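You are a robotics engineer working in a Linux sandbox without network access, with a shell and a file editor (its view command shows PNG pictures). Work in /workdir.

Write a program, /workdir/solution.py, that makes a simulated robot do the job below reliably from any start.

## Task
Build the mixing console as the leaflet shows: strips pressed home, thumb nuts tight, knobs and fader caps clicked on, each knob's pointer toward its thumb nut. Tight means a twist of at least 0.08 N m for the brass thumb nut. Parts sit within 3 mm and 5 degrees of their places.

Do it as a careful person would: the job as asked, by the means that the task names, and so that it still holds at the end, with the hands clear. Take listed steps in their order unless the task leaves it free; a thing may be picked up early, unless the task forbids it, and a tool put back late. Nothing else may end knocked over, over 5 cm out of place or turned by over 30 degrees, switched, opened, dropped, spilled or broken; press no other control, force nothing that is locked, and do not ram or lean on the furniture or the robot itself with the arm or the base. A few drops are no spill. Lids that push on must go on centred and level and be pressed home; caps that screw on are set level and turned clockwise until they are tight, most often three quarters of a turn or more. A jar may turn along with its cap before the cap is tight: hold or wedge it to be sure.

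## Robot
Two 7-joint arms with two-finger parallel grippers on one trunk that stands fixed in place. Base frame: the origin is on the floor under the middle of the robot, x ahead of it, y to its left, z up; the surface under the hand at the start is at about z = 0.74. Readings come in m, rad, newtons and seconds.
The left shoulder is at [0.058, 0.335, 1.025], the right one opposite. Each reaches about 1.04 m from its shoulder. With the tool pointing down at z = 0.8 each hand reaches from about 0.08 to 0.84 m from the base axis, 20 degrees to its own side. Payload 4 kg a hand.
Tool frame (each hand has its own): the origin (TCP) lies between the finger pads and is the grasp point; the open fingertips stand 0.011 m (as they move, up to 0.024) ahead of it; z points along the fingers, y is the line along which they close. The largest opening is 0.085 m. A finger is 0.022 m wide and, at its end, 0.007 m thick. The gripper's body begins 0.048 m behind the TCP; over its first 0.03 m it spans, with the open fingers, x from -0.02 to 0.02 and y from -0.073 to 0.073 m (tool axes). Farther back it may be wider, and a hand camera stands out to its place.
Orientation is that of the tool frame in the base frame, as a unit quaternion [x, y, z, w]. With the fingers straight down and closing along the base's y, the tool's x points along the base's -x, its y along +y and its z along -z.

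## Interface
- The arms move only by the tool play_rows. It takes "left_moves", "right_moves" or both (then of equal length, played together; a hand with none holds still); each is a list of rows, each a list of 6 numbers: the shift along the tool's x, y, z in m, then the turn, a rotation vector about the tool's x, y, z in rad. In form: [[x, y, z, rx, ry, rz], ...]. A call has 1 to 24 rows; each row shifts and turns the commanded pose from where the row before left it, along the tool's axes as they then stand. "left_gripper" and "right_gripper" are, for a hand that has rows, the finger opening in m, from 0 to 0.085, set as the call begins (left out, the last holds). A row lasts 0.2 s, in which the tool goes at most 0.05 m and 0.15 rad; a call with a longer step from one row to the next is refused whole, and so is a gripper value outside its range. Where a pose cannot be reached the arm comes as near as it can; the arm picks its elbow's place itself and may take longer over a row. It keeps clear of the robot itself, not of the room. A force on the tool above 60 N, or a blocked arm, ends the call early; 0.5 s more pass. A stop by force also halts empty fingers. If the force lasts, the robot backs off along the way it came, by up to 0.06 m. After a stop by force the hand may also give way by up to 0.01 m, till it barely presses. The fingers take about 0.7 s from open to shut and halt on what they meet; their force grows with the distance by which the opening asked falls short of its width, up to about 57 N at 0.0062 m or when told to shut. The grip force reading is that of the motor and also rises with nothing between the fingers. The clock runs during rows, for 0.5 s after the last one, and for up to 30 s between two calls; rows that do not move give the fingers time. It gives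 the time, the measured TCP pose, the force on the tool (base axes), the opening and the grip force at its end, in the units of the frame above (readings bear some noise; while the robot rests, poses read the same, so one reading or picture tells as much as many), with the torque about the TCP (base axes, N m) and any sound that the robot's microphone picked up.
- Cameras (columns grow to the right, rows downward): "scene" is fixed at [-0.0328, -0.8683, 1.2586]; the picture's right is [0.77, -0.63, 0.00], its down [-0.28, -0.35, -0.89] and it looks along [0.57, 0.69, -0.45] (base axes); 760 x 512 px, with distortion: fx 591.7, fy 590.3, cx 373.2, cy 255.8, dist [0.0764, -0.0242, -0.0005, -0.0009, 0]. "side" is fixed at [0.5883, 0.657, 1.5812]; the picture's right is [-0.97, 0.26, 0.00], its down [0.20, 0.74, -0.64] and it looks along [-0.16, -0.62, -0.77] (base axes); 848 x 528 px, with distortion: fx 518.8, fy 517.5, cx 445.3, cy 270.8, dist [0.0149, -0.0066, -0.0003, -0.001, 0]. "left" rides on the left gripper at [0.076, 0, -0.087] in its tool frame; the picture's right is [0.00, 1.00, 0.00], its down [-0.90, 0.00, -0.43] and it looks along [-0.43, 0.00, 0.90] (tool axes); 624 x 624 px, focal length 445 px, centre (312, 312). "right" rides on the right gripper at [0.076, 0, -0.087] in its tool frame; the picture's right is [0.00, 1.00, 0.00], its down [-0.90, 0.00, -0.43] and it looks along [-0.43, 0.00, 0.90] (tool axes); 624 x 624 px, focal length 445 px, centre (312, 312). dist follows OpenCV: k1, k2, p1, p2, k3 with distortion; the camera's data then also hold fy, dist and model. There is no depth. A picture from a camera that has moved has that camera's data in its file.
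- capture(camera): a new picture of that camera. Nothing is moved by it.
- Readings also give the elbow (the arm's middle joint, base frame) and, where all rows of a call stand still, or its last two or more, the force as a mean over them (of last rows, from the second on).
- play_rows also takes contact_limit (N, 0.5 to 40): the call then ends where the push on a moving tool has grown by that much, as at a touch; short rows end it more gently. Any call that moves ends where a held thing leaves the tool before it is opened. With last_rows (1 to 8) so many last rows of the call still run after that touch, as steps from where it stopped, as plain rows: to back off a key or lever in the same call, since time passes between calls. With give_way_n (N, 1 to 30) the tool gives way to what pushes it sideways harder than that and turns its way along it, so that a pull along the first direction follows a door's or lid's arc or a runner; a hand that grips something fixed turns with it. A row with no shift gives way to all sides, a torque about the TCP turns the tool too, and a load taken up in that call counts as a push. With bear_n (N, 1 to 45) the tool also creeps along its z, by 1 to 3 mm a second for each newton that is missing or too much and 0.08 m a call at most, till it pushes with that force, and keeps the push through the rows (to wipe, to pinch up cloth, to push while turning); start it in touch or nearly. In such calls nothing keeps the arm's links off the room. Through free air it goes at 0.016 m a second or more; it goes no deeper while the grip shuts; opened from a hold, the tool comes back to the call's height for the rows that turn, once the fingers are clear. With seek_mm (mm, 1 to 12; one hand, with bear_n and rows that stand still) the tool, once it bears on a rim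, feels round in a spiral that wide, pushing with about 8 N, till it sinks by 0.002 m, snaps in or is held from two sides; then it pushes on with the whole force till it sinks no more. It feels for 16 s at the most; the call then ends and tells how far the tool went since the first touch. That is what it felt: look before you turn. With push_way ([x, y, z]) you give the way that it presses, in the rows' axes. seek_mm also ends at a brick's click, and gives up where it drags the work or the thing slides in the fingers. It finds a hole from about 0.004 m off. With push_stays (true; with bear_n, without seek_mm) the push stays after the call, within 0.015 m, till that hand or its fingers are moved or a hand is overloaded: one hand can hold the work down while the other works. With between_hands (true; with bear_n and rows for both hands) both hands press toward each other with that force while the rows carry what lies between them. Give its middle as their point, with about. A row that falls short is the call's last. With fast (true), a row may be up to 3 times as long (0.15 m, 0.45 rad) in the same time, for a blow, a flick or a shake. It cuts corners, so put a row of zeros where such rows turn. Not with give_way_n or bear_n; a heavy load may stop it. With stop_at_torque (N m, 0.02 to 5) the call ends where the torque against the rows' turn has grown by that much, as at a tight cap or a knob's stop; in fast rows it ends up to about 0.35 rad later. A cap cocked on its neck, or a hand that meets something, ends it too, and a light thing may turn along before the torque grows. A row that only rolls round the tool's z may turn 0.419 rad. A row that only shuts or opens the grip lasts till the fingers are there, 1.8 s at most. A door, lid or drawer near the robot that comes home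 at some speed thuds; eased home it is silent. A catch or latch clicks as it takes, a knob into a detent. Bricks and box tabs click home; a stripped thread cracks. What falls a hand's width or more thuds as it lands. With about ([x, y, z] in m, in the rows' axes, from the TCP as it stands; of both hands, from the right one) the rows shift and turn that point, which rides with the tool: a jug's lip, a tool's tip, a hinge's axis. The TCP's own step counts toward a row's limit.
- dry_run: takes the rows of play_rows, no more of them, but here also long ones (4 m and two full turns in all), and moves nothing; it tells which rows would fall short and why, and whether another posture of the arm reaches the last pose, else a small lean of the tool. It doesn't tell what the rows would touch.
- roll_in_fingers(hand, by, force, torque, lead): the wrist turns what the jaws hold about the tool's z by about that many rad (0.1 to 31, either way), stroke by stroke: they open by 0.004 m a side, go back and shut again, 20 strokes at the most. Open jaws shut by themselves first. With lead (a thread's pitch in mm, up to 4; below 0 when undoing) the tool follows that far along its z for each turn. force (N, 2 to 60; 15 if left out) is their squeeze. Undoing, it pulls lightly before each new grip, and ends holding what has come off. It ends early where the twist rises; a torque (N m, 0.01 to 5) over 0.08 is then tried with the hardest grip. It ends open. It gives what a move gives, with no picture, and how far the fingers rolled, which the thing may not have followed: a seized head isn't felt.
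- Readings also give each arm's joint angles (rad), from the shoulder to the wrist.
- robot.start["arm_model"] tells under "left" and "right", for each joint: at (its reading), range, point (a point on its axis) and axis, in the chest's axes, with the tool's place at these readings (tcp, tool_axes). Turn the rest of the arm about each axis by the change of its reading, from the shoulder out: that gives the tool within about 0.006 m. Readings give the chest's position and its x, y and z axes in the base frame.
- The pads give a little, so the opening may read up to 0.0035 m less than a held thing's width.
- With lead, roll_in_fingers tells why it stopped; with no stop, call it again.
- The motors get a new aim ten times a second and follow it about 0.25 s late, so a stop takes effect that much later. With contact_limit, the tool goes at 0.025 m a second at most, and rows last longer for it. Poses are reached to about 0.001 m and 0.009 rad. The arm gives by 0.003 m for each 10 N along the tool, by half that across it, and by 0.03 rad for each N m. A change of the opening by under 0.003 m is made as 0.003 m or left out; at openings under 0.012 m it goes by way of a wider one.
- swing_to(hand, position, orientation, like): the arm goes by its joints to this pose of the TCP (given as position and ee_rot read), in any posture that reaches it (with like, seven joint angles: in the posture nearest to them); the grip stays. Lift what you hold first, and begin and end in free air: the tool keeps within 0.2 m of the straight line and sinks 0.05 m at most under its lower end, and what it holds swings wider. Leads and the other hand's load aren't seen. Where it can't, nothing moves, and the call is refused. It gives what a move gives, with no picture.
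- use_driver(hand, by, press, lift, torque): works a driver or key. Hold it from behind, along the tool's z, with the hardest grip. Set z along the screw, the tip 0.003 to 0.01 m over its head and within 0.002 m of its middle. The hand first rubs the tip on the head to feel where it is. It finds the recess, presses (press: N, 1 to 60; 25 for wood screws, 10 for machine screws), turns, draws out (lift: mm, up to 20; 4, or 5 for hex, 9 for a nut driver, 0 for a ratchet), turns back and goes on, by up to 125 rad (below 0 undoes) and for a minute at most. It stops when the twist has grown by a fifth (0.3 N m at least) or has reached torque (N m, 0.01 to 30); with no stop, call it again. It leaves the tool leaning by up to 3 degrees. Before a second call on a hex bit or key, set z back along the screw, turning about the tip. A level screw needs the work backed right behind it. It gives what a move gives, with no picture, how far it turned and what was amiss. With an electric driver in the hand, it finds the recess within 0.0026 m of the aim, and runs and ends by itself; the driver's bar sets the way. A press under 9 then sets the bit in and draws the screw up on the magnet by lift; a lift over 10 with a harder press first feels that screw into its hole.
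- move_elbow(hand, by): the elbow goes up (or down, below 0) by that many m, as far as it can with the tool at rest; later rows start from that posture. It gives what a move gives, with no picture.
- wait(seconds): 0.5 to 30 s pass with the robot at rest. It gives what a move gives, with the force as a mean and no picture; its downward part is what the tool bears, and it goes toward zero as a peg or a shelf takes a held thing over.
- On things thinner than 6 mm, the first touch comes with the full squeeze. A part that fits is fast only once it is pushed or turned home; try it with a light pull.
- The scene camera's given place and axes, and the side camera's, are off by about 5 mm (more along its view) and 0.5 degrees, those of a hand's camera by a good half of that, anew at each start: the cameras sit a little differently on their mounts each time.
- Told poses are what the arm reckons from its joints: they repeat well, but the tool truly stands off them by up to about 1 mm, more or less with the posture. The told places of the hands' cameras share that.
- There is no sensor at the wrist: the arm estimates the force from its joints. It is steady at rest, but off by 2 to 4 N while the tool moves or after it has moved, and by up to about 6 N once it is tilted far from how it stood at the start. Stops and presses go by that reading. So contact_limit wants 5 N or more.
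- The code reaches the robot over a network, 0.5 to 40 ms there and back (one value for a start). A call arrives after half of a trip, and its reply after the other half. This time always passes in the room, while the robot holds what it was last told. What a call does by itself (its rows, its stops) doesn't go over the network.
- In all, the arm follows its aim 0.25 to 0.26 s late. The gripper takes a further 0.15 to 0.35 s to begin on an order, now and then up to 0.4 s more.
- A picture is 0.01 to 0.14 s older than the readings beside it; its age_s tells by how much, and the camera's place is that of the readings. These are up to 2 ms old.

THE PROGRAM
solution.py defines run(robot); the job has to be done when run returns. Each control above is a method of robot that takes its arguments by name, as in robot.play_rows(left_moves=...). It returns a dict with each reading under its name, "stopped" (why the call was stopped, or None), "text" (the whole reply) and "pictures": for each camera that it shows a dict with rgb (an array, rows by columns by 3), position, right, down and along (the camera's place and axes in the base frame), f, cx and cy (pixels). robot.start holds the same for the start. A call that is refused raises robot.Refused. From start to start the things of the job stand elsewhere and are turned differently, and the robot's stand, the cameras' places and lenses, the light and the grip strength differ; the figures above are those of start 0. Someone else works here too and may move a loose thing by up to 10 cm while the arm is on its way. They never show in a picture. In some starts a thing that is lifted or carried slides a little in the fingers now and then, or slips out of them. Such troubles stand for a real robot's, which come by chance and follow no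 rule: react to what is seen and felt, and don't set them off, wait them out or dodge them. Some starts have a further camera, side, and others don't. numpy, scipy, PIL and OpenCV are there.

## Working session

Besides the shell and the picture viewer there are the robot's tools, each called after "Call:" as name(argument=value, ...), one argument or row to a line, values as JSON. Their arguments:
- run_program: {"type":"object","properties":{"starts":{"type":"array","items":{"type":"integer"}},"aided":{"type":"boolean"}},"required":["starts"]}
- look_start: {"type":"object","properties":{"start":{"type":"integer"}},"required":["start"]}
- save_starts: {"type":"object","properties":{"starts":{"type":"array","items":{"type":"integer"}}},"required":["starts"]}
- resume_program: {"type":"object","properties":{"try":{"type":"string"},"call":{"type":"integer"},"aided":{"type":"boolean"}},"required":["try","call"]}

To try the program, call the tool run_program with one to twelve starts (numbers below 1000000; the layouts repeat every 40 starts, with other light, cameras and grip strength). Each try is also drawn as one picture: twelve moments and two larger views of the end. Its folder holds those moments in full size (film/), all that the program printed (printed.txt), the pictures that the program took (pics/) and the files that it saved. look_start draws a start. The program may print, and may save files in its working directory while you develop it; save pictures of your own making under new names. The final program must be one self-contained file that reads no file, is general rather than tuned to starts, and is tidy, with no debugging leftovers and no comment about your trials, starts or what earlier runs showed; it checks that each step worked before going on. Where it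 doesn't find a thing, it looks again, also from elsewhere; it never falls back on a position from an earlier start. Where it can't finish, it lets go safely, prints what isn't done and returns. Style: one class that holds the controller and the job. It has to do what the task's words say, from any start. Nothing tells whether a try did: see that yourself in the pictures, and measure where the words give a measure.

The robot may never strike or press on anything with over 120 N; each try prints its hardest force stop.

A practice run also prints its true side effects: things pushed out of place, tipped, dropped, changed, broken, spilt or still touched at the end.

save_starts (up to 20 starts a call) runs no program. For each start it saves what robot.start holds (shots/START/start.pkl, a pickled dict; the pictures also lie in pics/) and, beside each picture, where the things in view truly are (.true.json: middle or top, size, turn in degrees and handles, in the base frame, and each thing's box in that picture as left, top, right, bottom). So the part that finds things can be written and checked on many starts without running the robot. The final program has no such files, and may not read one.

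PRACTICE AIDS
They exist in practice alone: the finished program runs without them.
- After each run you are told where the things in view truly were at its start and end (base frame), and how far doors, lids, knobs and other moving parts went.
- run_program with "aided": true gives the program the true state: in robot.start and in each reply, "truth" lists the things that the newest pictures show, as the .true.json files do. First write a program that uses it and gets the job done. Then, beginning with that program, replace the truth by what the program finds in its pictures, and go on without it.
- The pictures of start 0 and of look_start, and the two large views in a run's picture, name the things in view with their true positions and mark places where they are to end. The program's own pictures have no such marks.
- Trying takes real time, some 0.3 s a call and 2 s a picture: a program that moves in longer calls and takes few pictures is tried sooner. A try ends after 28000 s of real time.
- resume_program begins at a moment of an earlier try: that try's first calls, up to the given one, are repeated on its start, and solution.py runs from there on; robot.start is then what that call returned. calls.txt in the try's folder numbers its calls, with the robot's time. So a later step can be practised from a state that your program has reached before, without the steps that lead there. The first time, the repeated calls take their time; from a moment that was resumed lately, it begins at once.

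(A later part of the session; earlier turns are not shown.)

Call:
run_program(
  starts=[1,3,5,12,17,24,26,9],
)

```text
start 1: the program ran to its end; ended at 296 s after 149 calls; force stops 0; side effects: none; picture: runs/024_start1/film.png
truly, at the start (base frame, m): console frame middle [0.607, -0.031, 0.772], turned -1.0 degrees; red channel strip middle [0.633, -0.235, 0.772], turned -91.0 degrees; yellow channel strip middle [0.689, 0.117, 0.772], turned -87.0 degrees; green channel strip middle [0.61, 0.23, 0.76], turned -86.0 degrees; blue channel strip middle [0.479, -0.349, 0.76], turned 108.0 degrees; brass thumb nut middle [0.841, -0.262, 0.747], turned -128.0 degrees; brass thumb nut middle [0.638, -0.353, 0.747], turned -69.0 degrees; brass thumb nut middle [0.702, 0.367, 0.747], turned -139.0 degrees; brass thumb nut middle [0.77, 0.234, 0.747], turned -174.0 degrees; large red knob middle [0.811, 0.434, 0.749], turned -153.0 degrees; large yellow knob middle [0.693, -0.178, 0.749], turned -151.0 degrees; large green knob middle [0.853, -0.392, 0.749], turned 15.0 degrees; large blue knob middle [0.553, 0.125, 0.749], turned 4.0 degrees; small red knob middle [0.38, 0.13, 0.749], turned -19.0 degrees; small yellow knob middle [0.763, -0.224, 0.749], turned 1.0 degrees; small green knob middle [0.698, -0.292, 0.749], turned 85.0 degrees
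truly, at the end (base frame, m): 
survey 20 t 47.4 real 239
t 295.6 real 427 calls 149

start 3: the program ran to its end; ended at 282 s after 136 calls; force stops 0; side effects: none; picture: runs/024_start3/film.png
truly, at the start (base frame, m): console frame middle [0.516, 0.023, 0.772], turned -177.0 degrees; red channel strip middle [0.573, -0.324, 0.76], turned 70.0 degrees; yellow channel strip middle [0.688, 0.18, 0.772], turned -90.0 degrees; green channel strip middle [0.613, 0.289, 0.76], turned 73.0 degrees; blue channel strip middle [0.626, -0.16, 0.772], turned -88.0 degrees; brass thumb nut middle [0.712, -0.328, 0.747], turned -61.0 degrees; brass thumb nut middle [0.475, -0.522, 0.747], turned 62.0 degrees; brass thumb nut middle [0.599, 0.413, 0.747], turned 106.0 degrees; brass thumb nut middle [0.413, 0.368, 0.747], turned 61.0 degrees; large red knob middle [0.628, 0.468, 0.749], turned 163.0 degrees; large yellow knob middle [0.475, -0.446, 0.749], turned -84.0 degrees; large green knob middle [0.422, -0.237, 0.749], turned 11.0 degrees; large blue knob middle [0.681, 0.386, 0.749], turned 136.0 degrees; small red knob middle [0.448, 0.297, 0.749], turned -177.0 degrees; small yellow knob middle [0.586, -0.419, 0.749], turned 165.0 degrees; small green knob middle [0.557, -0.228, 0.749], turned -177.0 degrees
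truly, at the end (base frame, m): 
survey 20 t 54.2 real 230
t 282.4 real 402 calls 136

start 5: the program ran to its end; ended at 288 s after 148 calls; force stops 0; side effects: none; picture: runs/024_start5/film.png
truly, at the start (base frame, m): console frame middle [0.563, -0.041, 0.772], turned -87.0 degrees; red channel strip middle [0.646, -0.298, 0.76], turned 86.0 degrees; yellow channel strip middle [0.627, 0.139, 0.772], turned -89.0 degrees; green channel strip middle [0.724, 0.22, 0.76], turned 89.0 degrees; blue channel strip middle [0.57, -0.221, 0.772], turned -94.0 degrees; brass thumb nut middle [0.82, -0.451, 0.747], turned -79.0 degrees; brass thumb nut middle [0.494, -0.311, 0.747], turned 62.0 degrees; brass thumb nut middle [0.763, 0.458, 0.747], turned 104.0 degrees; brass thumb nut middle [0.703, 0.463, 0.747], turned 100.0 degrees; large red knob middle [0.574, 0.404, 0.749], turned 120.0 degrees; large yellow knob middle [0.59, -0.478, 0.749], turned 30.0 degrees; large green knob middle [0.586, -0.389, 0.749], turned -157.0 degrees; large blue knob middle [0.582, 0.216, 0.749], turned -40.0 degrees; small red knob middle [0.382, 0.331, 0.749], turned -164.0 degrees; small yellow knob middle [0.431, -0.378, 0.749], turned 31.0 degrees; small green knob middle [0.483, -0.4, 0.749], turned -20.0 degrees
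truly, at the end (base frame, m): console frame middle [0.563, -0.041, 0.772], turned -87.0 degrees; red channel strip middle [0.646, -0.298, 0.76], turned 86.0 degrees; yellow channel strip middle [0.627, 0.139, 0.772], turned -89.0 degrees; green channel strip middle [0.724, 0.22, 0.76], turned 89.0 degrees; blue channel strip middle [0.57, -0.221, 0.772], turned -94.0 degrees; brass thumb nut middle [0.82, -0.451, 0.747], turned -79.0 degrees; brass thumb nut middle [0.675, -0.5, 0.747], turned -44.0 degrees; brass thumb nut middle [0.763, 0.458, 0.747], turned 104.0 degrees; brass thumb nut middle [0.675, 0.374, 0.747], turned -56.0 degrees; large red knob middle [0.574, 0.404, 0.749], turned 120.0 degrees; large yellow knob middle [0.59, -0.478, 0.749], turned 30.0 degrees; large green knob middle [0.586, -0.389, 0.749], turned -157.0 degrees; large blue knob middle [0.582, 0.216, 0.749], turned -40.0 degrees; small red knob middle [0.382, 0.331, 0.749], turned -164.0 degrees; small yellow knob middle [0.431, -0.378, 0.749], turned 31.0 degrees; small green knob middle [0.483, -0.4, 0.749], turned -20.0 degrees
survey 20 t 45.9 real 234
t 288.3 real 410 calls 148

start 12: the program ran to its end; ended at 358 s after 177 calls; force stops 0; side effects: none; picture: runs/024_start12/film.png
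truly, at the start (base frame, m): console frame middle [0.542, 0.01, 0.772], turned -90.0 degrees; red channel strip middle [0.605, -0.25, 0.772], turned -97.0 degrees; yellow channel strip middle [0.493, 0.191, 0.772], turned -79.0 degrees; green channel strip middle [0.697, 0.294, 0.76], turned -164.0 degrees; blue channel strip middle [0.52, -0.164, 0.76], turned -81.0 degrees; brass thumb nut middle [0.556, -0.423, 0.747], turned 6.0 degrees; brass thumb nut middle [0.639, -0.324, 0.747], turned 19.0 degrees; brass thumb nut middle [0.488, 0.527, 0.747], turned -159.0 degrees; brass thumb nut middle [0.362, 0.257, 0.747], turned -79.0 degrees; large red knob middle [0.547, 0.456, 0.749], turned 24.0 degrees; large yellow knob middle [0.604, -0.456, 0.749], turned 176.0 degrees; large green knob middle [0.389, -0.476, 0.749], turned -50.0 degrees; large blue knob middle [0.518, 0.324, 0.749], turned 44.0 degrees; small red knob middle [0.466, 0.285, 0.749], turned 22.0 degrees; small yellow knob middle [0.487, -0.369, 0.749], turned -61.0 degrees; small green knob middle [0.692, -0.125, 0.749], turned -129.0 degrees
truly, at the end (base frame, m): console frame middle [0.542, 0.01, 0.772], turned -90.0 degrees; red channel strip middle [0.605, -0.25, 0.772], turned -97.0 degrees; yellow channel strip middle [0.493, 0.191, 0.772], turned -79.0 degrees; green channel strip middle [0.697, 0.294, 0.76], turned -164.0 degrees; blue channel strip middle [0.52, -0.164, 0.76], turned -81.0 degrees; brass thumb nut middle [0.425, 0.349, 0.747], turned -6.0 degrees; brass thumb nut middle [0.639, -0.324, 0.747], turned 19.0 degrees; brass thumb nut middle [0.488, 0.527, 0.747], turned -159.0 degrees; brass thumb nut middle [0.45, 0.45, 0.747], turned -43.0 degrees; large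 red knob middle [0.547, 0.456, 0.749], turned 24.0 degrees; large yellow knob middle [0.604, -0.456, 0.749], turned 176.0 degrees; large green knob middle [0.389, -0.476, 0.749], turned -50.0 degrees; large blue knob middle [0.518, 0.324, 0.749], turned 44.0 degrees; small red knob middle [0.466, 0.285, 0.749], turned 22.0 degrees; small yellow knob middle [0.487, -0.369, 0.749], turned -61.0 degrees; small green knob middle [0.692, -0.125, 0.749], turned -129.0 degrees
survey 20 t 123.1 real 271
t 358.2 real 444 calls 177

start 17: the program ran to its end; ended at 354 s after 170 calls; force stops 0; side effects: none; picture: runs/024_start17/film.png
truly, at the start (base frame, m): console frame middle [0.513, 0.11, 0.772], turned 8.0 degrees; red channel strip middle [0.65, -0.132, 0.772], turned -94.0 degrees; yellow channel strip middle [0.637, 0.296, 0.772], turned -91.0 degrees; green channel strip middle [0.615, 0.373, 0.772], turned -93.0 degrees; blue channel strip middle [0.7, -0.05, 0.772], turned -90.0 degrees; brass thumb nut middle [0.736, 0.133, 0.747], turned -40.0 degrees; brass thumb nut middle [0.623, -0.218, 0.747], turned 115.0 degrees; brass thumb nut middle [0.414, 0.47, 0.747], turned -23.0 degrees; brass thumb nut middle [0.498, 0.261, 0.747], turned 144.0 degrees; large red knob middle [0.71, 0.22, 0.749], turned -173.0 degrees; large yellow knob middle [0.517, -0.218, 0.749], turned 13.0 degrees; large green knob middle [0.554, -0.278, 0.749], turned -180.0 degrees; large blue knob middle [0.715, 0.482, 0.749], turned 40.0 degrees; small red knob middle [0.632, 0.566, 0.749], turned 174.0 degrees; small yellow knob middle [0.691, -0.336, 0.749], turned -179.0 degrees; small green knob middle [0.598, -0.354, 0.749], turned 133.0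 degrees
truly, at the end (base frame, m): console frame middle [0.513, 0.11, 0.772], turned 8.0 degrees; red channel strip middle [0.65, -0.132, 0.772], turned -94.0 degrees; yellow channel strip middle [0.637, 0.296, 0.772], turned -91.0 degrees; green channel strip middle [0.615, 0.373, 0.772], turned -93.0 degrees; blue channel strip middle [0.7, -0.05, 0.772], turned -90.0 degrees; brass thumb nut middle [0.736, 0.133, 0.747], turned -40.0 degrees; brass thumb nut middle [0.652, -0.251, 0.747], turned 114.0 degrees; brass thumb nut middle [0.526, 0.524, 0.747], turned 118.0 degrees; brass thumb nut middle [0.498, 0.261, 0.747], turned 144.0 degrees; large red knob middle [0.71, 0.22, 0.749], turned -173.0 degrees; large yellow knob middle [0.517, -0.218, 0.749], turned 13.0 degrees; large green knob middle [0.554, -0.278, 0.749], turned -180.0 degrees; large blue knob middle [0.715, 0.482, 0.749], turned 40.0 degrees; small red knob middle [0.632, 0.566, 0.749], turned 174.0 degrees; small yellow knob middle [0.691, -0.336, 0.749], turned -179.0 degrees; small green knob middle [0.598, -0.354, 0.749], turned 133.0 degrees
survey 20 t 111.5 real 288
t 354.0 real 477 calls 170

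start 24: the program ran to its end; ended at 322 s after 157 calls; force stops 0; side effects: none; picture: runs/024_start24/film.png
truly, at the start (base frame, m): console frame middle [0.516, -0.086, 0.772], turned -95.0 degrees; red channel strip middle [0.408, -0.289, 0.76], turned -101.0 degrees; yellow channel strip middle [0.475, 0.122, 0.772], turned -92.0 degrees; green channel strip middle [0.549, 0.212, 0.772], turned -89.0 degrees; blue channel strip middle [0.597, -0.421, 0.76], turned -96.0 degrees; brass thumb nut middle [0.453, -0.472, 0.747], turned -163.0 degrees; brass thumb nut middle [0.805, -0.219, 0.747], turned -71.0 degrees; brass thumb nut middle [0.694, 0.422, 0.747], turned 119.0 degrees; brass thumb nut middle [0.401, 0.27, 0.747], turned 167.0 degrees; large red knob middle [0.484, 0.327, 0.749], turned -30.0 degrees; large yellow knob middle [0.707, -0.134, 0.749], turned 108.0 degrees; large green knob middle [0.729, -0.189, 0.749], turned 22.0 degrees; large blue knob middle [0.649, 0.276, 0.749], turned 72.0 degrees; small red knob middle [0.523, 0.401, 0.749], turned -108.0 degrees; small yellow knob middle [0.442, -0.406, 0.749], turned 58.0 degrees; small green knob middle [0.655, -0.247, 0.749], turned -89.0 degrees
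truly, at the end (base frame, m): 
survey 20 t 47.7 real 177
t 321.5 real 398 calls 157

start 26: the program ran to its end; ended at 244 s after 122 calls; force stops 0; side effects: none; picture: runs/024_start26/film.png
truly, at the start (base frame, m): console frame middle [0.525, 0.064, 0.772], turned 90.0 degrees; red channel strip middle [0.54, -0.192, 0.76], turned 98.0 degrees; yellow channel strip middle [0.532, 0.232, 0.772], turned -89.0 degrees; green channel strip middle [0.378, 0.343, 0.76], turned 3.0 degrees; blue channel strip middle [0.578, -0.099, 0.772], turned -90.0 degrees; brass thumb nut middle [0.567, -0.455, 0.747], turned 87.0 degrees; brass thumb nut middle [0.617, -0.376, 0.747], turned -99.0 degrees; brass thumb nut middle [0.768, 0.453, 0.747], turned -134.0 degrees; brass thumb nut middle [0.582, 0.38, 0.747], turned -175.0 degrees; large red knob middle [0.646, 0.349, 0.749], turned 83.0 degrees; large yellow knob middle [0.63, -0.277, 0.749], turned 165.0 degrees; large green knob middle [0.717, -0.339, 0.749], turned 54.0 degrees; large blue knob middle [0.476, 0.481, 0.749], turned 137.0 degrees; small red knob middle [0.656, 0.239, 0.749], turned 154.0 degrees; small yellow knob middle [0.404, -0.396, 0.749], turned -49.0 degrees; small green knob middle [0.714, -0.186, 0.749], turned -180.0 degrees
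truly, at the end (base frame, m): console frame middle [0.525, 0.064, 0.772], turned 90.0 degrees; red channel strip middle [0.54, -0.192, 0.76], turned 98.0 degrees; yellow channel strip middle [0.532, 0.232, 0.772], turned -89.0 degrees; green channel strip middle [0.378, 0.343, 0.76], turned 3.0 degrees; blue channel strip middle [0.578, -0.099, 0.772], turned -90.0 degrees; brass thumb nut middle [0.561, -0.474, 0.75], turned 157.0 degrees; brass thumb nut middle [0.617, -0.376, 0.747], turned -99.0 degrees; brass thumb nut middle [0.768, 0.453, 0.747], turned -134.0 degrees; brass thumb nut middle [0.643, 0.49, 0.747], turned -143.0 degrees; large red knob middle [0.646, 0.349, 0.749], turned 83.0 degrees; large yellow knob middle [0.63, -0.277, 0.749], turned 165.0 degrees; large green knob middle [0.717, -0.339, 0.749], turned 54.0 degrees; large blue knob middle [0.476, 0.481, 0.749], turned 137.0 degrees; small red knob middle [0.656, 0.239, 0.749], turned 154.0 degrees; small yellow knob middle [0.404, -0.396, 0.749], turned -49.0 degrees; small green knob middle [0.714, -0.186, 0.749], turned -180.0 degrees
survey 20 t 120.9 real 286
the nut has slipped
the nut has slipped
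t 244.3 real 385 calls 122

start 9: the program ran to its end; ended at 227 s after 111 calls; force stops 0; side effects: none; picture: runs/024_start9/film.png
truly, at the start (base frame, m): console frame middle [0.542, 0.071, 0.772], turned -90.0 degrees; red channel strip middle [0.572, -0.216, 0.772], turned -95.0 degrees; yellow channel strip middle [0.558, 0.246, 0.772], turned -87.0 degrees; green channel strip middle [0.564, 0.312, 0.772], turned -88.0 degrees; blue channel strip middle [0.605, -0.125, 0.772], turned -83.0 degrees; brass thumb nut middle [0.718, -0.276, 0.747], turned -34.0 degrees; brass thumb nut middle [0.358, -0.218, 0.747], turned 9.0 degrees; brass thumb nut middle [0.695, 0.342, 0.747], turned 131.0 degrees; brass thumb nut middle [0.698, 0.496, 0.747], turned -176.0 degrees; large red knob middle [0.475, 0.39, 0.749], turned -120.0 degrees; large yellow knob middle [0.748, -0.388, 0.749], turned -80.0 degrees; large green knob middle [0.429, -0.472, 0.749], turned 84.0 degrees; large blue knob middle [0.639, 0.478, 0.749], turned 110.0 degrees; small red knob middle [0.558, 0.369, 0.749], turned 35.0 degrees; small yellow knob middle [0.593, -0.392, 0.749], turned 154.0 degrees; small green knob middle [0.682, 0.046, 0.749], turned -87.0 degrees
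truly, at the end (base frame, m): 
survey 21 t 48.4 real 243
t 226.5 real 377 calls 111
```

```bash
cd /workdir; wc -l src/*.py; cat dev/build.py; cat src/a_shapes.py
```

```text
   318 src/a_shapes.py
   161 src/b_vision.py
   429 src/c_find.py
   356 src/d_plan.py
   672 src/e_job.py
  1936 total
import sys,glob,os
src=''.join(open(f).read() for f in sorted(glob.glob('/workdir/src/?_*.py')))
if len(sys.argv)>1:
    src+=open('/workdir/dev/wrap.py').read()
    if len(sys.argv)>2: src+='SAVED=%r\n'%open(sys.argv[2],'rb').read()+'def restore(d):\n    vars(d).update(unpack(pickle.loads(SAVED)))\n'
    src+=open(sys.argv[1]).read() if os.path.exists(sys.argv[1]) else 'def MAIN(d):\n    '+sys.argv[1].replace('\\n','\n    ')+'\n'
compile(src,'solution.py','exec')
open('/workdir/solution.py','w').write(src); print(len(src.splitlines()),'lines')
"""Builds the mixing console: strips, thumb nuts, large knobs, small knobs, fader caps.

Every thing is a small set of boxes and cylinders.  These shapes serve to find the things in
the hand cameras' pictures, to measure their poses from their edges, and to keep the hands clear.
"""
from functools import lru_cache, reduce
from itertools import combinations, islice, product
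from types import SimpleNamespace

import cv2
import numpy as np
from scipy.ndimage import maximum_filter1d
from scipy.spatial.transform import Rotation

MM = 0.001
TABLE_Z = 0.74
UP = np.array([0.0, 0.0, 1.0])
HANDS = ("left", "right")

TABLE, RED, YELLOW, GREEN, BLUE, GREY, WOOD, DARK, BLACK, WHITE, BRASS, STEEL, MIRROR, PAPER, HAND = range(15)
COLOURS = {RED: "red", YELLOW: "yellow", GREEN: "green", BLUE: "blue"}
# Brightness, red/green and blue/green of each paint, as logarithms relative to the table top.
TONES = np.array([
    [0.0, 0.0, 0.0], [-0.7, 0.9, 0.15], [-0.2, 0.0, -0.7], [-0.7, -0.68, -0.17], [-0.7, -0.5, 0.7],
    [-0.1, -0.12, 0.27], [-0.7, 0.2, 0.05], [-1.0, -0.12, 0.27], [-1.7, -0.1, 0.25],
    [0.1, -0.12, 0.25], [-0.3, 0.15, -0.75], [-0.3, -0.1, 0.22], [-0.4, -0.05, 0.1],
    [0.1, -0.12, 0.25], [-1.7, -0.1, 0.25]])

# The console's frame: x across the bays, y toward the studs.  A strip's frame has the same axes.
BAY_X = {RED: -90.0, YELLOW: -48.0, GREEN: -6.0, BLUE: 36.0}
STRIP_Y, STRIP_Z, TAB_Y = 9.25, 10.0, -23.0
PLATE_TOP = 43.2
DECK_Z = TABLE_Z + (STRIP_Z + PLATE_TOP) * MM
STRIP_LIE = np.radians(84)
STEPS = ("strip", "nut", "large knob", "small knob", "cap")
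# Per small part: its place along the strip, the height of its underside there, its width, its height.
PARTS = {
    "nut": SimpleNamespace(y=76.0, z=43.3, width=20.4, height=15.0),
    "large knob": SimpleNamespace(y=41.2, z=45.0, width=22.0, height=17.8),
    "small knob": SimpleNamespace(y=9.0, z=45.0, width=16.0, height=17.8),
    "cap": SimpleNamespace(y=-67.0, z=44.5, width=14.0, height=15.8),
}
LEAFLET_WIDTH, LEAFLET_LEAN = 0.42, 0.44


def rotation(vector):
    return cv2.Rodrigues(np.array(vector, float))[0]


def rotation_vector(matrix):
    return Rotation.from_matrix(matrix).as_rotvec()


def yawed(angle):
    return rotation(UP * angle)


def unit(vector):
    return vector / np.maximum(np.linalg.norm(vector, axis=-1, keepdims=True), 1e-12)


def wrapped(angle):
    return (angle + np.pi) % (2 * np.pi) - np.pi


def pose(axes=np.eye(3), origin=(0.0, 0.0, 0.0)):
    matrix = np.eye(4)
    matrix[:3, :3], matrix[:3, 3] = axes, origin
    return matrix


def shifted(frame, shift):
    return pose(frame[:3, :3], frame[:3, 3] + shift)


def inverse(frame):
    return pose(frame[:3, :3].T, -frame[:3, :3].T @ frame[:3, 3])


def apply(frame, points):
    return points @ frame[:3, :3].T + frame[:3, 3]


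def box(x, y, z, paint, is_round=False):
    """A solid from its ranges in mm: centre, half sizes, whether it is round about z, paint."""
    ranges = np.array([x, y, z], float) * MM
    return [*ranges.mean(1), *np.ptp(ranges, axis=1) / 2, is_round, paint]


def around(middle, size):
    return middle - size / 2, middle + size / 2


def disc(x, y, diameter, z, paint):
    return box(around(x, diameter), around(y, diameter), z, paint, True)


def console_solids():
    solids = [box((-112, 112), (-101, 101.7), (0, 49.9), DARK), box((58.1, 112), (-81.1, 99.7), (50, 53), GREY),
              box((-126, -112), (-104, 104.5), (0, 57), WOOD), box((112, 126), (-104, 104.5), (0, 57), WOOD)]
    for y in (40.3, 76.4):
        solids += [box((62, 108), around(y, 29.8), (53, 55.1), BLACK), box((64.7, 105.2), around(y, 24.4), (55.1, 55.3), WHITE)]
    for colour, x in BAY_X.items():
        solids += [box(around(x, 35.1), (-71.75, 59.75), (49.9, 50), BLACK),
                   box(around(x, 36.3), (-98.9, -84.55), (50, 50.5), colour),
                   disc(x, STRIP_Y + PARTS["nut"].y, 5.8, (50, 63), STEEL)]
    return solids


def strip_solids(colour):
    solids = [box(around(0, 33), (-79.4, 48.6), (0, 40.4), MIRROR),
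              box(around(0, 41.1), (-90, 90), (40.4, PLATE_TOP), GREY),
              box((-20.65, -15.45), (-90.15, 60.2), (PLATE_TOP, PLATE_TOP + 0.2), colour),
              box((15.45, 20.65), (-90.15, 60.2), (PLATE_TOP, PLATE_TOP + 0.2), colour),
              box(around(0, 6.4), around(TAB_Y, 23), (PLATE_TOP, 64.7), colour),
              box(around(0, 2.3), (-85, -41), (PLATE_TOP, PLATE_TOP + 0.2), BLACK),
              box(around(0, 7.8), around(PARTS["cap"].y, 13.9), (PLATE_TOP, 44.6), BLACK),
              box(around(0, 3), around(PARTS["cap"].y, 8), (44.6, 53), MIRROR)]
    return solids + [disc(0, PARTS[kind].y, 6, (PLATE_TOP, 55), MIRROR) for kind in ("large knob", "small knob")]


def part_solids(kind, colour):
    width, top = PARTS[kind].width, PARTS[kind].height
    if kind == "nut":
        return [disc(0, 0, width, (2.6, top - 0.3), BRASS), disc(0, 0, 14, (0, 2.6), BRASS),
                disc(0, 0, 6.2, (-0.05, top), BLACK)]
    mark = BLACK if colour == YELLOW else WHITE
    if kind == "cap":
        return [box(around(0, width), around(0, 23.8), (0, top), colour),
                box(around(0, 12.4), around(0, 2), (top, top + 0.2), mark),
                box(around(0, 3.6), around(0, 8.6), (-0.05, 0), BLACK)]
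    return [disc(0, 0, width, (0, top - 1.2), colour), disc(0, 0, width - 0.8, (top - 1.2, top), colour),
            box(around(0, 2), (0.8, width / 2 - 0.6), (top, top + 0.4), mark), disc(0, 0, 6.2, (-0.05, 0), BLACK)]


def leaflet_solids():
    """The board, and in steps the stand behind it."""
    return [box(around(0, LEAFLET_WIDTH / MM), (38 * step, 38 * step + 38), (18 * step, 297 - 32 * step), PAPER)
            for step in range(6)]


def tip_reach(opening):
    """How far the fingertips stand ahead of the tool's origin."""
    return (np.sqrt(57.15 ** 2 - (opening / MM / 2 - 5.8) ** 2) - 32.8) * MM


def hand_solids(opening):
    tip, inner = tip_reach(opening) / MM, opening / MM / 2
    solids = [box((-20, 20), around(0, max(132, 2 * inner + 62)), (-78, -48), HAND),
              disc(0, 0, 92, (-150, -68), HAND), disc(0, 0, 100, (-310, -150), HAND),
              disc(0, 0, 160, (-235, -165), HAND), box((30, 98), (-23, 23), (-125, -87), HAND)]
    for low, high, thick, half in ((0, 6, 8.5, 11), (6, 20, 12.5, 11), (20, 37, 17, 13.5),
                                   (37, 48, 31, 13.5), (48, tip + 48, 33, 19.5)):
        solids += [box((-half, half), (side * inner, side * (inner + thick)), (tip - high, tip - low), HAND)
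                   for side in (-1, 1)]
    return solids


def outline_samples(solids, spacing):
    """Points on the solids' rims and edges, with the edges' directions."""
    points, tangents = [], []
    for solid in solids:
        centre, half = solid[:3], solid[3:6]
        levels = (-1, 1) if half[2] > 0.75 * MM else (1,)
        if solid[6]:
            angles = np.linspace(0, 2 * np.pi, max(12, int(2 * np.pi * half[0] / spacing)), endpoint=False)
            cos, sin, one = np.cos(angles), np.sin(angles), np.ones_like(angles)
            points += [centre + half * np.c_[cos, sin, level * one] for level in levels]
            tangents += [np.c_[-sin, cos, 0 * one]] * len(levels)
            continue
        for axis in range(3 if len(levels) == 2 else 2):
            count = max(1, int(2 * half[axis] / spacing))
            run = np.outer((np.arange(count) + 0.5) * 2 / count - 1, np.eye(3)[axis])
            for signs in product((-1, 1), (-1, 1) if axis == 2 else levels):
                points.append(centre + half * (run + np.insert(signs, axis, 0)))
                tangents.append(np.tile(np.eye(3)[axis], (count, 1)))
    return np.vstack(points), np.vstack(tangents)


def surface_samples(solids):
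    """Points all over the solids' surfaces, closer together on thin solids."""
    points = []
    for solid in solids:
        half = solid[3:6]
        spacing = np.clip(np.sort(half)[1] * 0.6, 5 * MM, 18 * MM)
        grid = np.array(list(product(*(np.linspace(-1, 1, int(np.ceil(2 * h / spacing)) + 1) for h in half))))
        grid = grid[np.abs(grid).max(1) > 0.999]
        if solid[6]:
            grid[:, :2] = unit(grid[:, :2]) * np.abs(grid[:, :2]).max(1, keepdims=True)
        points.append(solid[:3] + half * grid)
    return np.vstack(points)


@lru_cache(maxsize=None)
def shape(kind, variant=None):
    """The shape of a kind of thing; the variant is its colour, or a hand's opening."""
    builders = {"console": console_solids, "leaflet": leaflet_solids,
                "strip": lambda: strip_solids(variant), "hand": lambda: hand_solids(variant)}
    solids = np.array(builders[kind]() if kind in builders else part_solids(kind, variant), float)
    low, high = (solids[:, :3] - solids[:, 3:6]).min(0), (solids[:, :3] + solids[:, 3:6]).max(0)
    edges, tangents = outline_samples(solids, np.clip(np.max(high - low) / 65, 0.8 * MM, 5 * MM))
    return SimpleNamespace(solids=solids, centre=(low + high) / 2, half=(high - low) / 2, edges=edges,
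                           tangents=tangents, corners=np.array(list(product(*zip(low, high)))),
                           surface=surface_samples(solids[solids[:, 5] > 0.5 * MM]))


def seat_of(kind, bay):
    """Where a part of this bay belongs, in the console's frame."""
    y, z = (0, 0) if kind == "strip" else (PARTS[kind].y, PARTS[kind].z)
    return pose(origin=np.array([BAY_X[bay], STRIP_Y + y, STRIP_Z + z]) * MM)


def make_thing(kind, colour, frame):
    return SimpleNamespace(kind=kind, colour=colour, frame=frame, shape=shape(kind, colour), sure=True, doubt=0.0)


def moved(thing, frame):
    return SimpleNamespace(**{**vars(thing), "frame": frame})


def hue(kind, colour):
    """The colour by which a kind of part shows in the pictures."""
    return YELLOW if kind == "nut" else colour


def middle(thing):
    return apply(thing.frame, thing.shape.centre)


def turned(thing, turn, pivot, shift=0):
    """A thing after a turn (a rotation vector) about a point, and a shift."""
    return moved(thing, pose(rotation(turn), pivot - rotation(turn) @ pivot + shift) @ thing.frame)


def handle(thing):
    """The point that the fingers go for: a strip's tab, or a small part's middle."""
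    return apply(thing.frame, np.array([0, TAB_Y, 54]) * MM) if thing.kind == "strip" else middle(thing)


def undersides(kind):
    """The directions in a part's frame that may point down when it rests, the upright one first."""
    if kind == "strip":
        return [rotation([0, lie, 0]) @ -UP for lie in (0, STRIP_LIE, -STRIP_LIE)]
    return [-UP, *np.eye(3)[0 if kind == "cap" else 1:]]


def lying_on(underside):
    """The least turn that makes a direction point down."""
    return rotation(unit(np.cross(UP, underside) + [1e-9, 0, 0]) * np.arccos(np.clip(-underside[2], -1, 1)))


def is_upright(thing):
    return thing.frame[2, 2] > 0.98


def clearance(thing):
    """How high a thing's lowest point is over the table."""
    return apply(thing.frame, thing.shape.surface)[:, 2].min() - TABLE_Z


def resting(kind, colour, axes, place, level=TABLE_Z):
    """A thing with these axes that rests on a level surface with its middle over the place."""
    form = shape(kind, colour)
    origin = np.r_[place[:2] - axes[:2] @ form.centre, level - np.min(form.surface @ axes[2])]
    return make_thing(kind, colour, pose(axes, origin))


def ray_lengths(origin, rays, centres, halves, rounds):
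    """How far each ray goes until it enters each solid; infinite where it misses."""
    offset = origin - centres
    slope = 1 / np.where(np.abs(rays) < 1e-9, 1e-9, rays)[:, None]
    mid, span = -offset * slope, halves * np.abs(slope)
    enter, leave = (mid - span).max(2), (mid + span).min(2)
    if np.any(rounds):
        flat, off = rays[:, :2], offset[rounds, :2]
        square = np.maximum((flat ** 2).sum(1, keepdims=True), 1e-12)
        closest = -(flat @ off.T) / square
        chord = closest ** 2 - ((off ** 2).sum(1) - halves[rounds, 0] ** 2) / square
        root = np.sqrt(np.abs(chord)) * np.sign(chord)
        enter[:, rounds] = np.maximum(enter[:, rounds], closest - root)
        leave[:, rounds] = np.minimum(leave[:, rounds], closest + root)
    return np.where((enter <= leave) & (enter > 0), enter, np.inf)


def cast(eye, rays, things):
    """For each ray: its length to the first hit, the paint there, and which thing it is (-1: table)."""
    length = np.where(rays[:, 2] < -1e-3, (TABLE_Z - 0.5 * MM - eye[2]) / np.minimum(rays[:, 2], -1e-3), 9.0)
    paint, owner = np.full(len(rays), TABLE), np.full(len(rays), -1)
    for index, thing in enumerate(things):
        form, axes = thing.shape, thing.frame[:3, :3]
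        origin, local = (eye - thing.frame[:3, 3]) @ axes, rays @ axes
        toward = form.centre - origin
        near = np.flatnonzero(toward @ toward - np.maximum(local @ toward, 0) ** 2 <= form.half @ form.half)
        if len(near):
            solids = form.solids
            lengths = ray_lengths(origin, local[near], solids[:, :3], solids[:, 3:6], solids[:, 6] > 0)
            first, shortest = lengths.argmin(1), lengths.min(1)
            closer = shortest < length[near]
            hit = near[closer]
            length[hit], paint[hit], owner[hit] = shortest[closer], solids[first[closer], 7], index
    return length, paint, owner


def distance_to(points, things, limit=0.03):
    """The least distance of any of the points from the things, or the limit if that is less."""
    least = limit
    for thing in things:
        form = thing.shape
        local = (points - thing.frame[:3, 3]) @ thing.frame[:3, :3]
        local = local[(np.abs(local - form.centre) < form.half + max(least, 0)).all(1)]
        if len(local):
            solids = form.solids
            offset = np.abs(local[:, None] - solids[:, :3])
            rounds = solids[:, 6] > 0
            offset[:, rounds, 0], offset[:, rounds, 1] = np.hypot(offset[:, rounds, 0], offset[:, rounds, 1]), 0
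            gap = offset - solids[:, 3:6]
            least = min(least, np.min(np.linalg.norm(np.maximum(gap, 0), axis=2) + np.minimum(gap.max(2), 0)))
    return least
```

```bash
cd /workdir; cat src/b_vision.py
```

```text
# Seeing

# Typical tones (red/green, blue/green) of each kind of pixel, in light, sheen and shade.
SWATCHES = ((TABLE, 0.0, 0.0), (TABLE, 0.08, -0.14), (GREY, -0.12, 0.27), (WOOD, 0.22, 0.07),
            (RED, 0.9, 0.13), (RED, 0.52, 0.17), (YELLOW, 0.0, -0.55), (YELLOW, 0.15, -0.7),
            (GREEN, -0.6, -0.12), (GREEN, -0.42, 0.03), (BLUE, -0.5, 0.7), (BLUE, -0.36, 0.55))


def tones_of(rgb):
    logs = np.log(rgb + 10.0)
    return np.stack([logs.mean(-1), logs[..., 0] - logs[..., 1], logs[..., 2] - logs[..., 1]], -1)


def told_camera(picture):
    left, _, right = np.linalg.svd(np.array([picture["right"], picture["down"], picture["along"]]).T)
    return pose(left @ right, picture["position"])


def table_tone(pictures):
    """The table top's tone in one camera: that of most of the bright, warm pixels in its middle."""
    tones = np.vstack([tones_of(p["rgb"][150:375:3, ::3].astype(np.float32)).reshape(-1, 3) for p in pictures])
    tones = tones[(tones[:, 2] < -0.15) & (tones[:, 0] > np.median(tones[:, 0]) - 0.15)]
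    return np.median(tones, axis=0)


def make_view(picture, mount, tone, hand):
    """A picture with its camera's pose, each pixel's tone and sort, and the hand that shows in it."""
    rgb = picture["rgb"].astype(np.float32)
    smooth = tones_of(cv2.GaussianBlur(rgb, (0, 0), 0.7)) - tone
    swatches = np.array(SWATCHES)
    nearest = ((smooth[..., None, 1:] - swatches[:, 1:]) ** 2).sum(-1).argmin(-1)
    sorts = swatches[nearest, 0].astype(np.uint8)
    sorts[np.isin(sorts, (TABLE, GREY)) & (smooth[..., 0] < -0.75)] = DARK
    return SimpleNamespace(rgb=rgb, tones=smooth, sorts=sorts, frame=told_camera(picture) @ mount, hand=hand,
                           focal=picture["f"], centre=np.array([picture["cx"], picture["cy"]]) - 0.5,
                           size=np.array(rgb.shape[1::-1]))


def project(view, points):
    local = (points - view.frame[:3, 3]) @ view.frame[:3, :3]
    return local[..., :2] / np.maximum(local[..., 2:], 1e-3) * view.focal + view.centre


def rays_through(view, pixels):
    flat = (pixels - view.centre) / view.focal
    return unit(np.concatenate([flat, np.ones_like(flat[..., :1])], -1)) @ view.frame[:3, :3].T


def on_level(view, pixels, height):
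    rays, eye = rays_through(view, pixels), view.frame[:3, 3]
    return eye + rays * (height - eye[2]) / np.minimum(rays[..., 2:], -1e-3)


def inside(view, pixels, margin=0):
    return ((pixels >= margin) & (pixels <= view.size - 1 - margin)).all(-1)


def sample(image, pixels):
    pixels = pixels.astype(np.float32)
    return cv2.remap(image, pixels[..., 0], pixels[..., 1], cv2.INTER_LINEAR, borderMode=cv2.BORDER_REPLICATE)


def visible_share(view, thing, others):
    """The share of a thing that is in the picture and not behind other things or the fingers."""
    eye, points = view.frame[:3, 3], apply(thing.frame, thing.shape.surface[::3])
    length = cast(eye, unit(points - eye), [view.hand, *others])[0]
    return np.mean(inside(view, project(view, points), 2) & (length > np.linalg.norm(points - eye, axis=1) - 2 * MM))


def contour(thing, eye):
    """A thing's edge points and their directions, with the sides of its cylinders as the eye sees them."""
    form, local_eye = thing.shape, apply(inverse(thing.frame), eye)
    points, tangents = [form.edges], [form.tangents]
    for solid in form.solids[(form.solids[:, 6] > 0) & (form.solids[:, 5] > 3 * MM)]:
        toward = local_eye[:2] - solid[:2]
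        spread = np.arccos(min(1.0, solid[3] / np.linalg.norm(toward)))
        run = np.outer(np.linspace(-0.8, 0.8, 8) * solid[5], UP)
        for angle in np.arctan2(toward[1], toward[0]) + np.array([-spread, spread]):
            points.append(solid[:3] + solid[3] * np.array([np.cos(angle), np.sin(angle), 0]) + run)
            tangents.append(np.tile(UP, (len(run), 1)))
    return apply(thing.frame, np.vstack(points)), np.vstack(tangents) @ thing.frame[:3, :3].T


def find_edges(view, group, others, reach):
    """Looks across each visible edge of some things for the change of paint that belongs there."""
    eye = view.frame[:3, 3]
    points, tangents = (np.vstack(a) for a in zip(*(contour(thing, eye) for thing in group)))
    pixels = project(view, points)
    along = unit(project(view, points + 0.1 * MM * tangents) - pixels)
    keep = inside(view, pixels, reach + 3)
    points, pixels, along = points[keep], pixels[keep], along[keep]
    across = along[:, ::-1] * [1, -1]
    scene = [*group, view.hand, *others]
    probes = pixels + np.array([0.0, -1.0, 1.0, -4.0, 4.0])[:, None, None] * across
    length, paint, _ = (a.reshape(5, -1) for a in cast(eye, rays_through(view, probes.reshape(-1, 2)), scene))
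    expected = (TONES[paint[2]] - TONES[paint[1]]) * [0.4, 1, 1]
    keep = ((length[0] > np.linalg.norm(points - eye, axis=1) - 0.7 * MM) & (paint != HAND).all(0)
            & ~np.isin(paint[1:3], (WOOD, MIRROR)).any(0) & (np.linalg.norm(expected, axis=1) > 0.19))
    points, pixels, along, across, expected = (a[keep] for a in (points, pixels, along, across, expected))
    if len(points) == 0:
        return SimpleNamespace(points=points, across=across, found=pixels, good=keep[keep])
    steps = np.arange(-reach - 1, reach + 1.01, 0.5)
    line = pixels[:, None] + steps[:, None] * across[:, None]
    rgb = sum(sample(view.rgb, line + side * along[:, None]) for side in (-1, 0, 1)) / 3
    tones = tones_of(rgb) * [0.4, 1, 1]
    change = tones[:, 4:] - tones[:, :-4]
    wanted = np.einsum("nsk,nk->ns", change, unit(expected))
    agreement = np.clip(wanted / (np.linalg.norm(change, axis=2) + 0.02), 0, 1)
    sharpness = np.linalg.norm(rgb[:, 3:-1] - rgb[:, 1:-3], axis=2)
    steps, rows = steps[2:-2], np.arange(len(points))
    response = np.sqrt(np.maximum(wanted, 0) * sharpness) * agreement * np.exp(-0.5 * (steps / reach) ** 2)
    best = response.argmax(1)
    window = np.abs(steps - steps[best, None]) <= 1.5
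    weight = np.maximum(sharpness - 0.5 * np.max(sharpness * window, axis=1, keepdims=True), 0) * window + 1e-9 * window
    offset = (weight * steps).sum(1) / weight.sum(1)
    good = (wanted[rows, best] > np.maximum(0.04, 0.1 * np.linalg.norm(expected, axis=1))) & (np.abs(offset) < reach - 0.4)
    return SimpleNamespace(points=points, across=across, found=pixels + offset[:, None] * across, good=good)


def fit_edges(views, group, others, slack, reaches=(10, 5, 3), axes=np.eye(3), mount_slack=(0,) * 6):
    """Moves a group of things as one until their edges lie on those in the views.

    The slack tells how far it may be off: three shifts and three turns along the given axes.
    With mount_slack the views' common camera mount is corrected too.  The result holds the first
    thing's frame, that correction, and the number and share of the edge points that agree.
    """
    pivot = middle(group[0])
    stiffness = np.diag(1 / (np.r_[slack, mount_slack] + 1e-7) ** 2)
    state = np.zeros(12)

    def placed():
        turn = rotation(axes @ state[3:6])
        motion = pose(turn, pivot + axes @ state[:3] - turn @ pivot)
        mount = pose(rotation(state[9:]), state[6:9])
        return motion, mount, [moved(view, view.frame @ mount) for view in views]

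    for reach in reaches:
        motion, mount, cameras = placed()
        edges = [find_edges(view, [moved(t, motion @ t.frame) for t in group], others, reach) for view in cameras]
        anchors = [apply(inverse(motion), e.points[e.good]) for e in edges]
        for scale in (reach / 2, reach / 4, reach / 6, reach / 6):
            motion, mount, cameras = placed()
            rows, errors = [], []
            for view, edge, anchor in zip(cameras, edges, anchors):
                points, across, turn = apply(motion, anchor), edge.across[edge.good], view.frame[:3, :3]
                local = (points - view.frame[:3, 3]) @ turn
                pull = np.c_[across, -(across * local[:, :2]).sum(1) / local[:, 2]] * view.focal / local[:, 2:]
                push = pull @ turn.T
                rows.append(np.c_[push @ axes, np.cross(points - pivot, push) @ axes, -pull, -np.cross(local, pull)])
                errors.append(((edge.found[edge.good] - project(view, points)) * across).sum(1))
            rows, errors = np.vstack(rows), np.concatenate(errors)
            weighted = rows.T * (0.5 / (1 + (errors / scale) ** 2))
            normal = weighted @ rows + stiffness
            state += np.linalg.solve(normal, weighted @ errors - stiffness @ state)
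    motion, mount, _ = placed()
    count = int(np.sum(np.abs(errors) < 1.2))
    return SimpleNamespace(frame=motion @ group[0].frame, mount=mount, count=count, shift=state[:6],
                           share=count / max(1, sum(len(e.points) for e in edges)),
                           doubt=np.sqrt(np.diag(np.linalg.inv(normal)))[:6])
```

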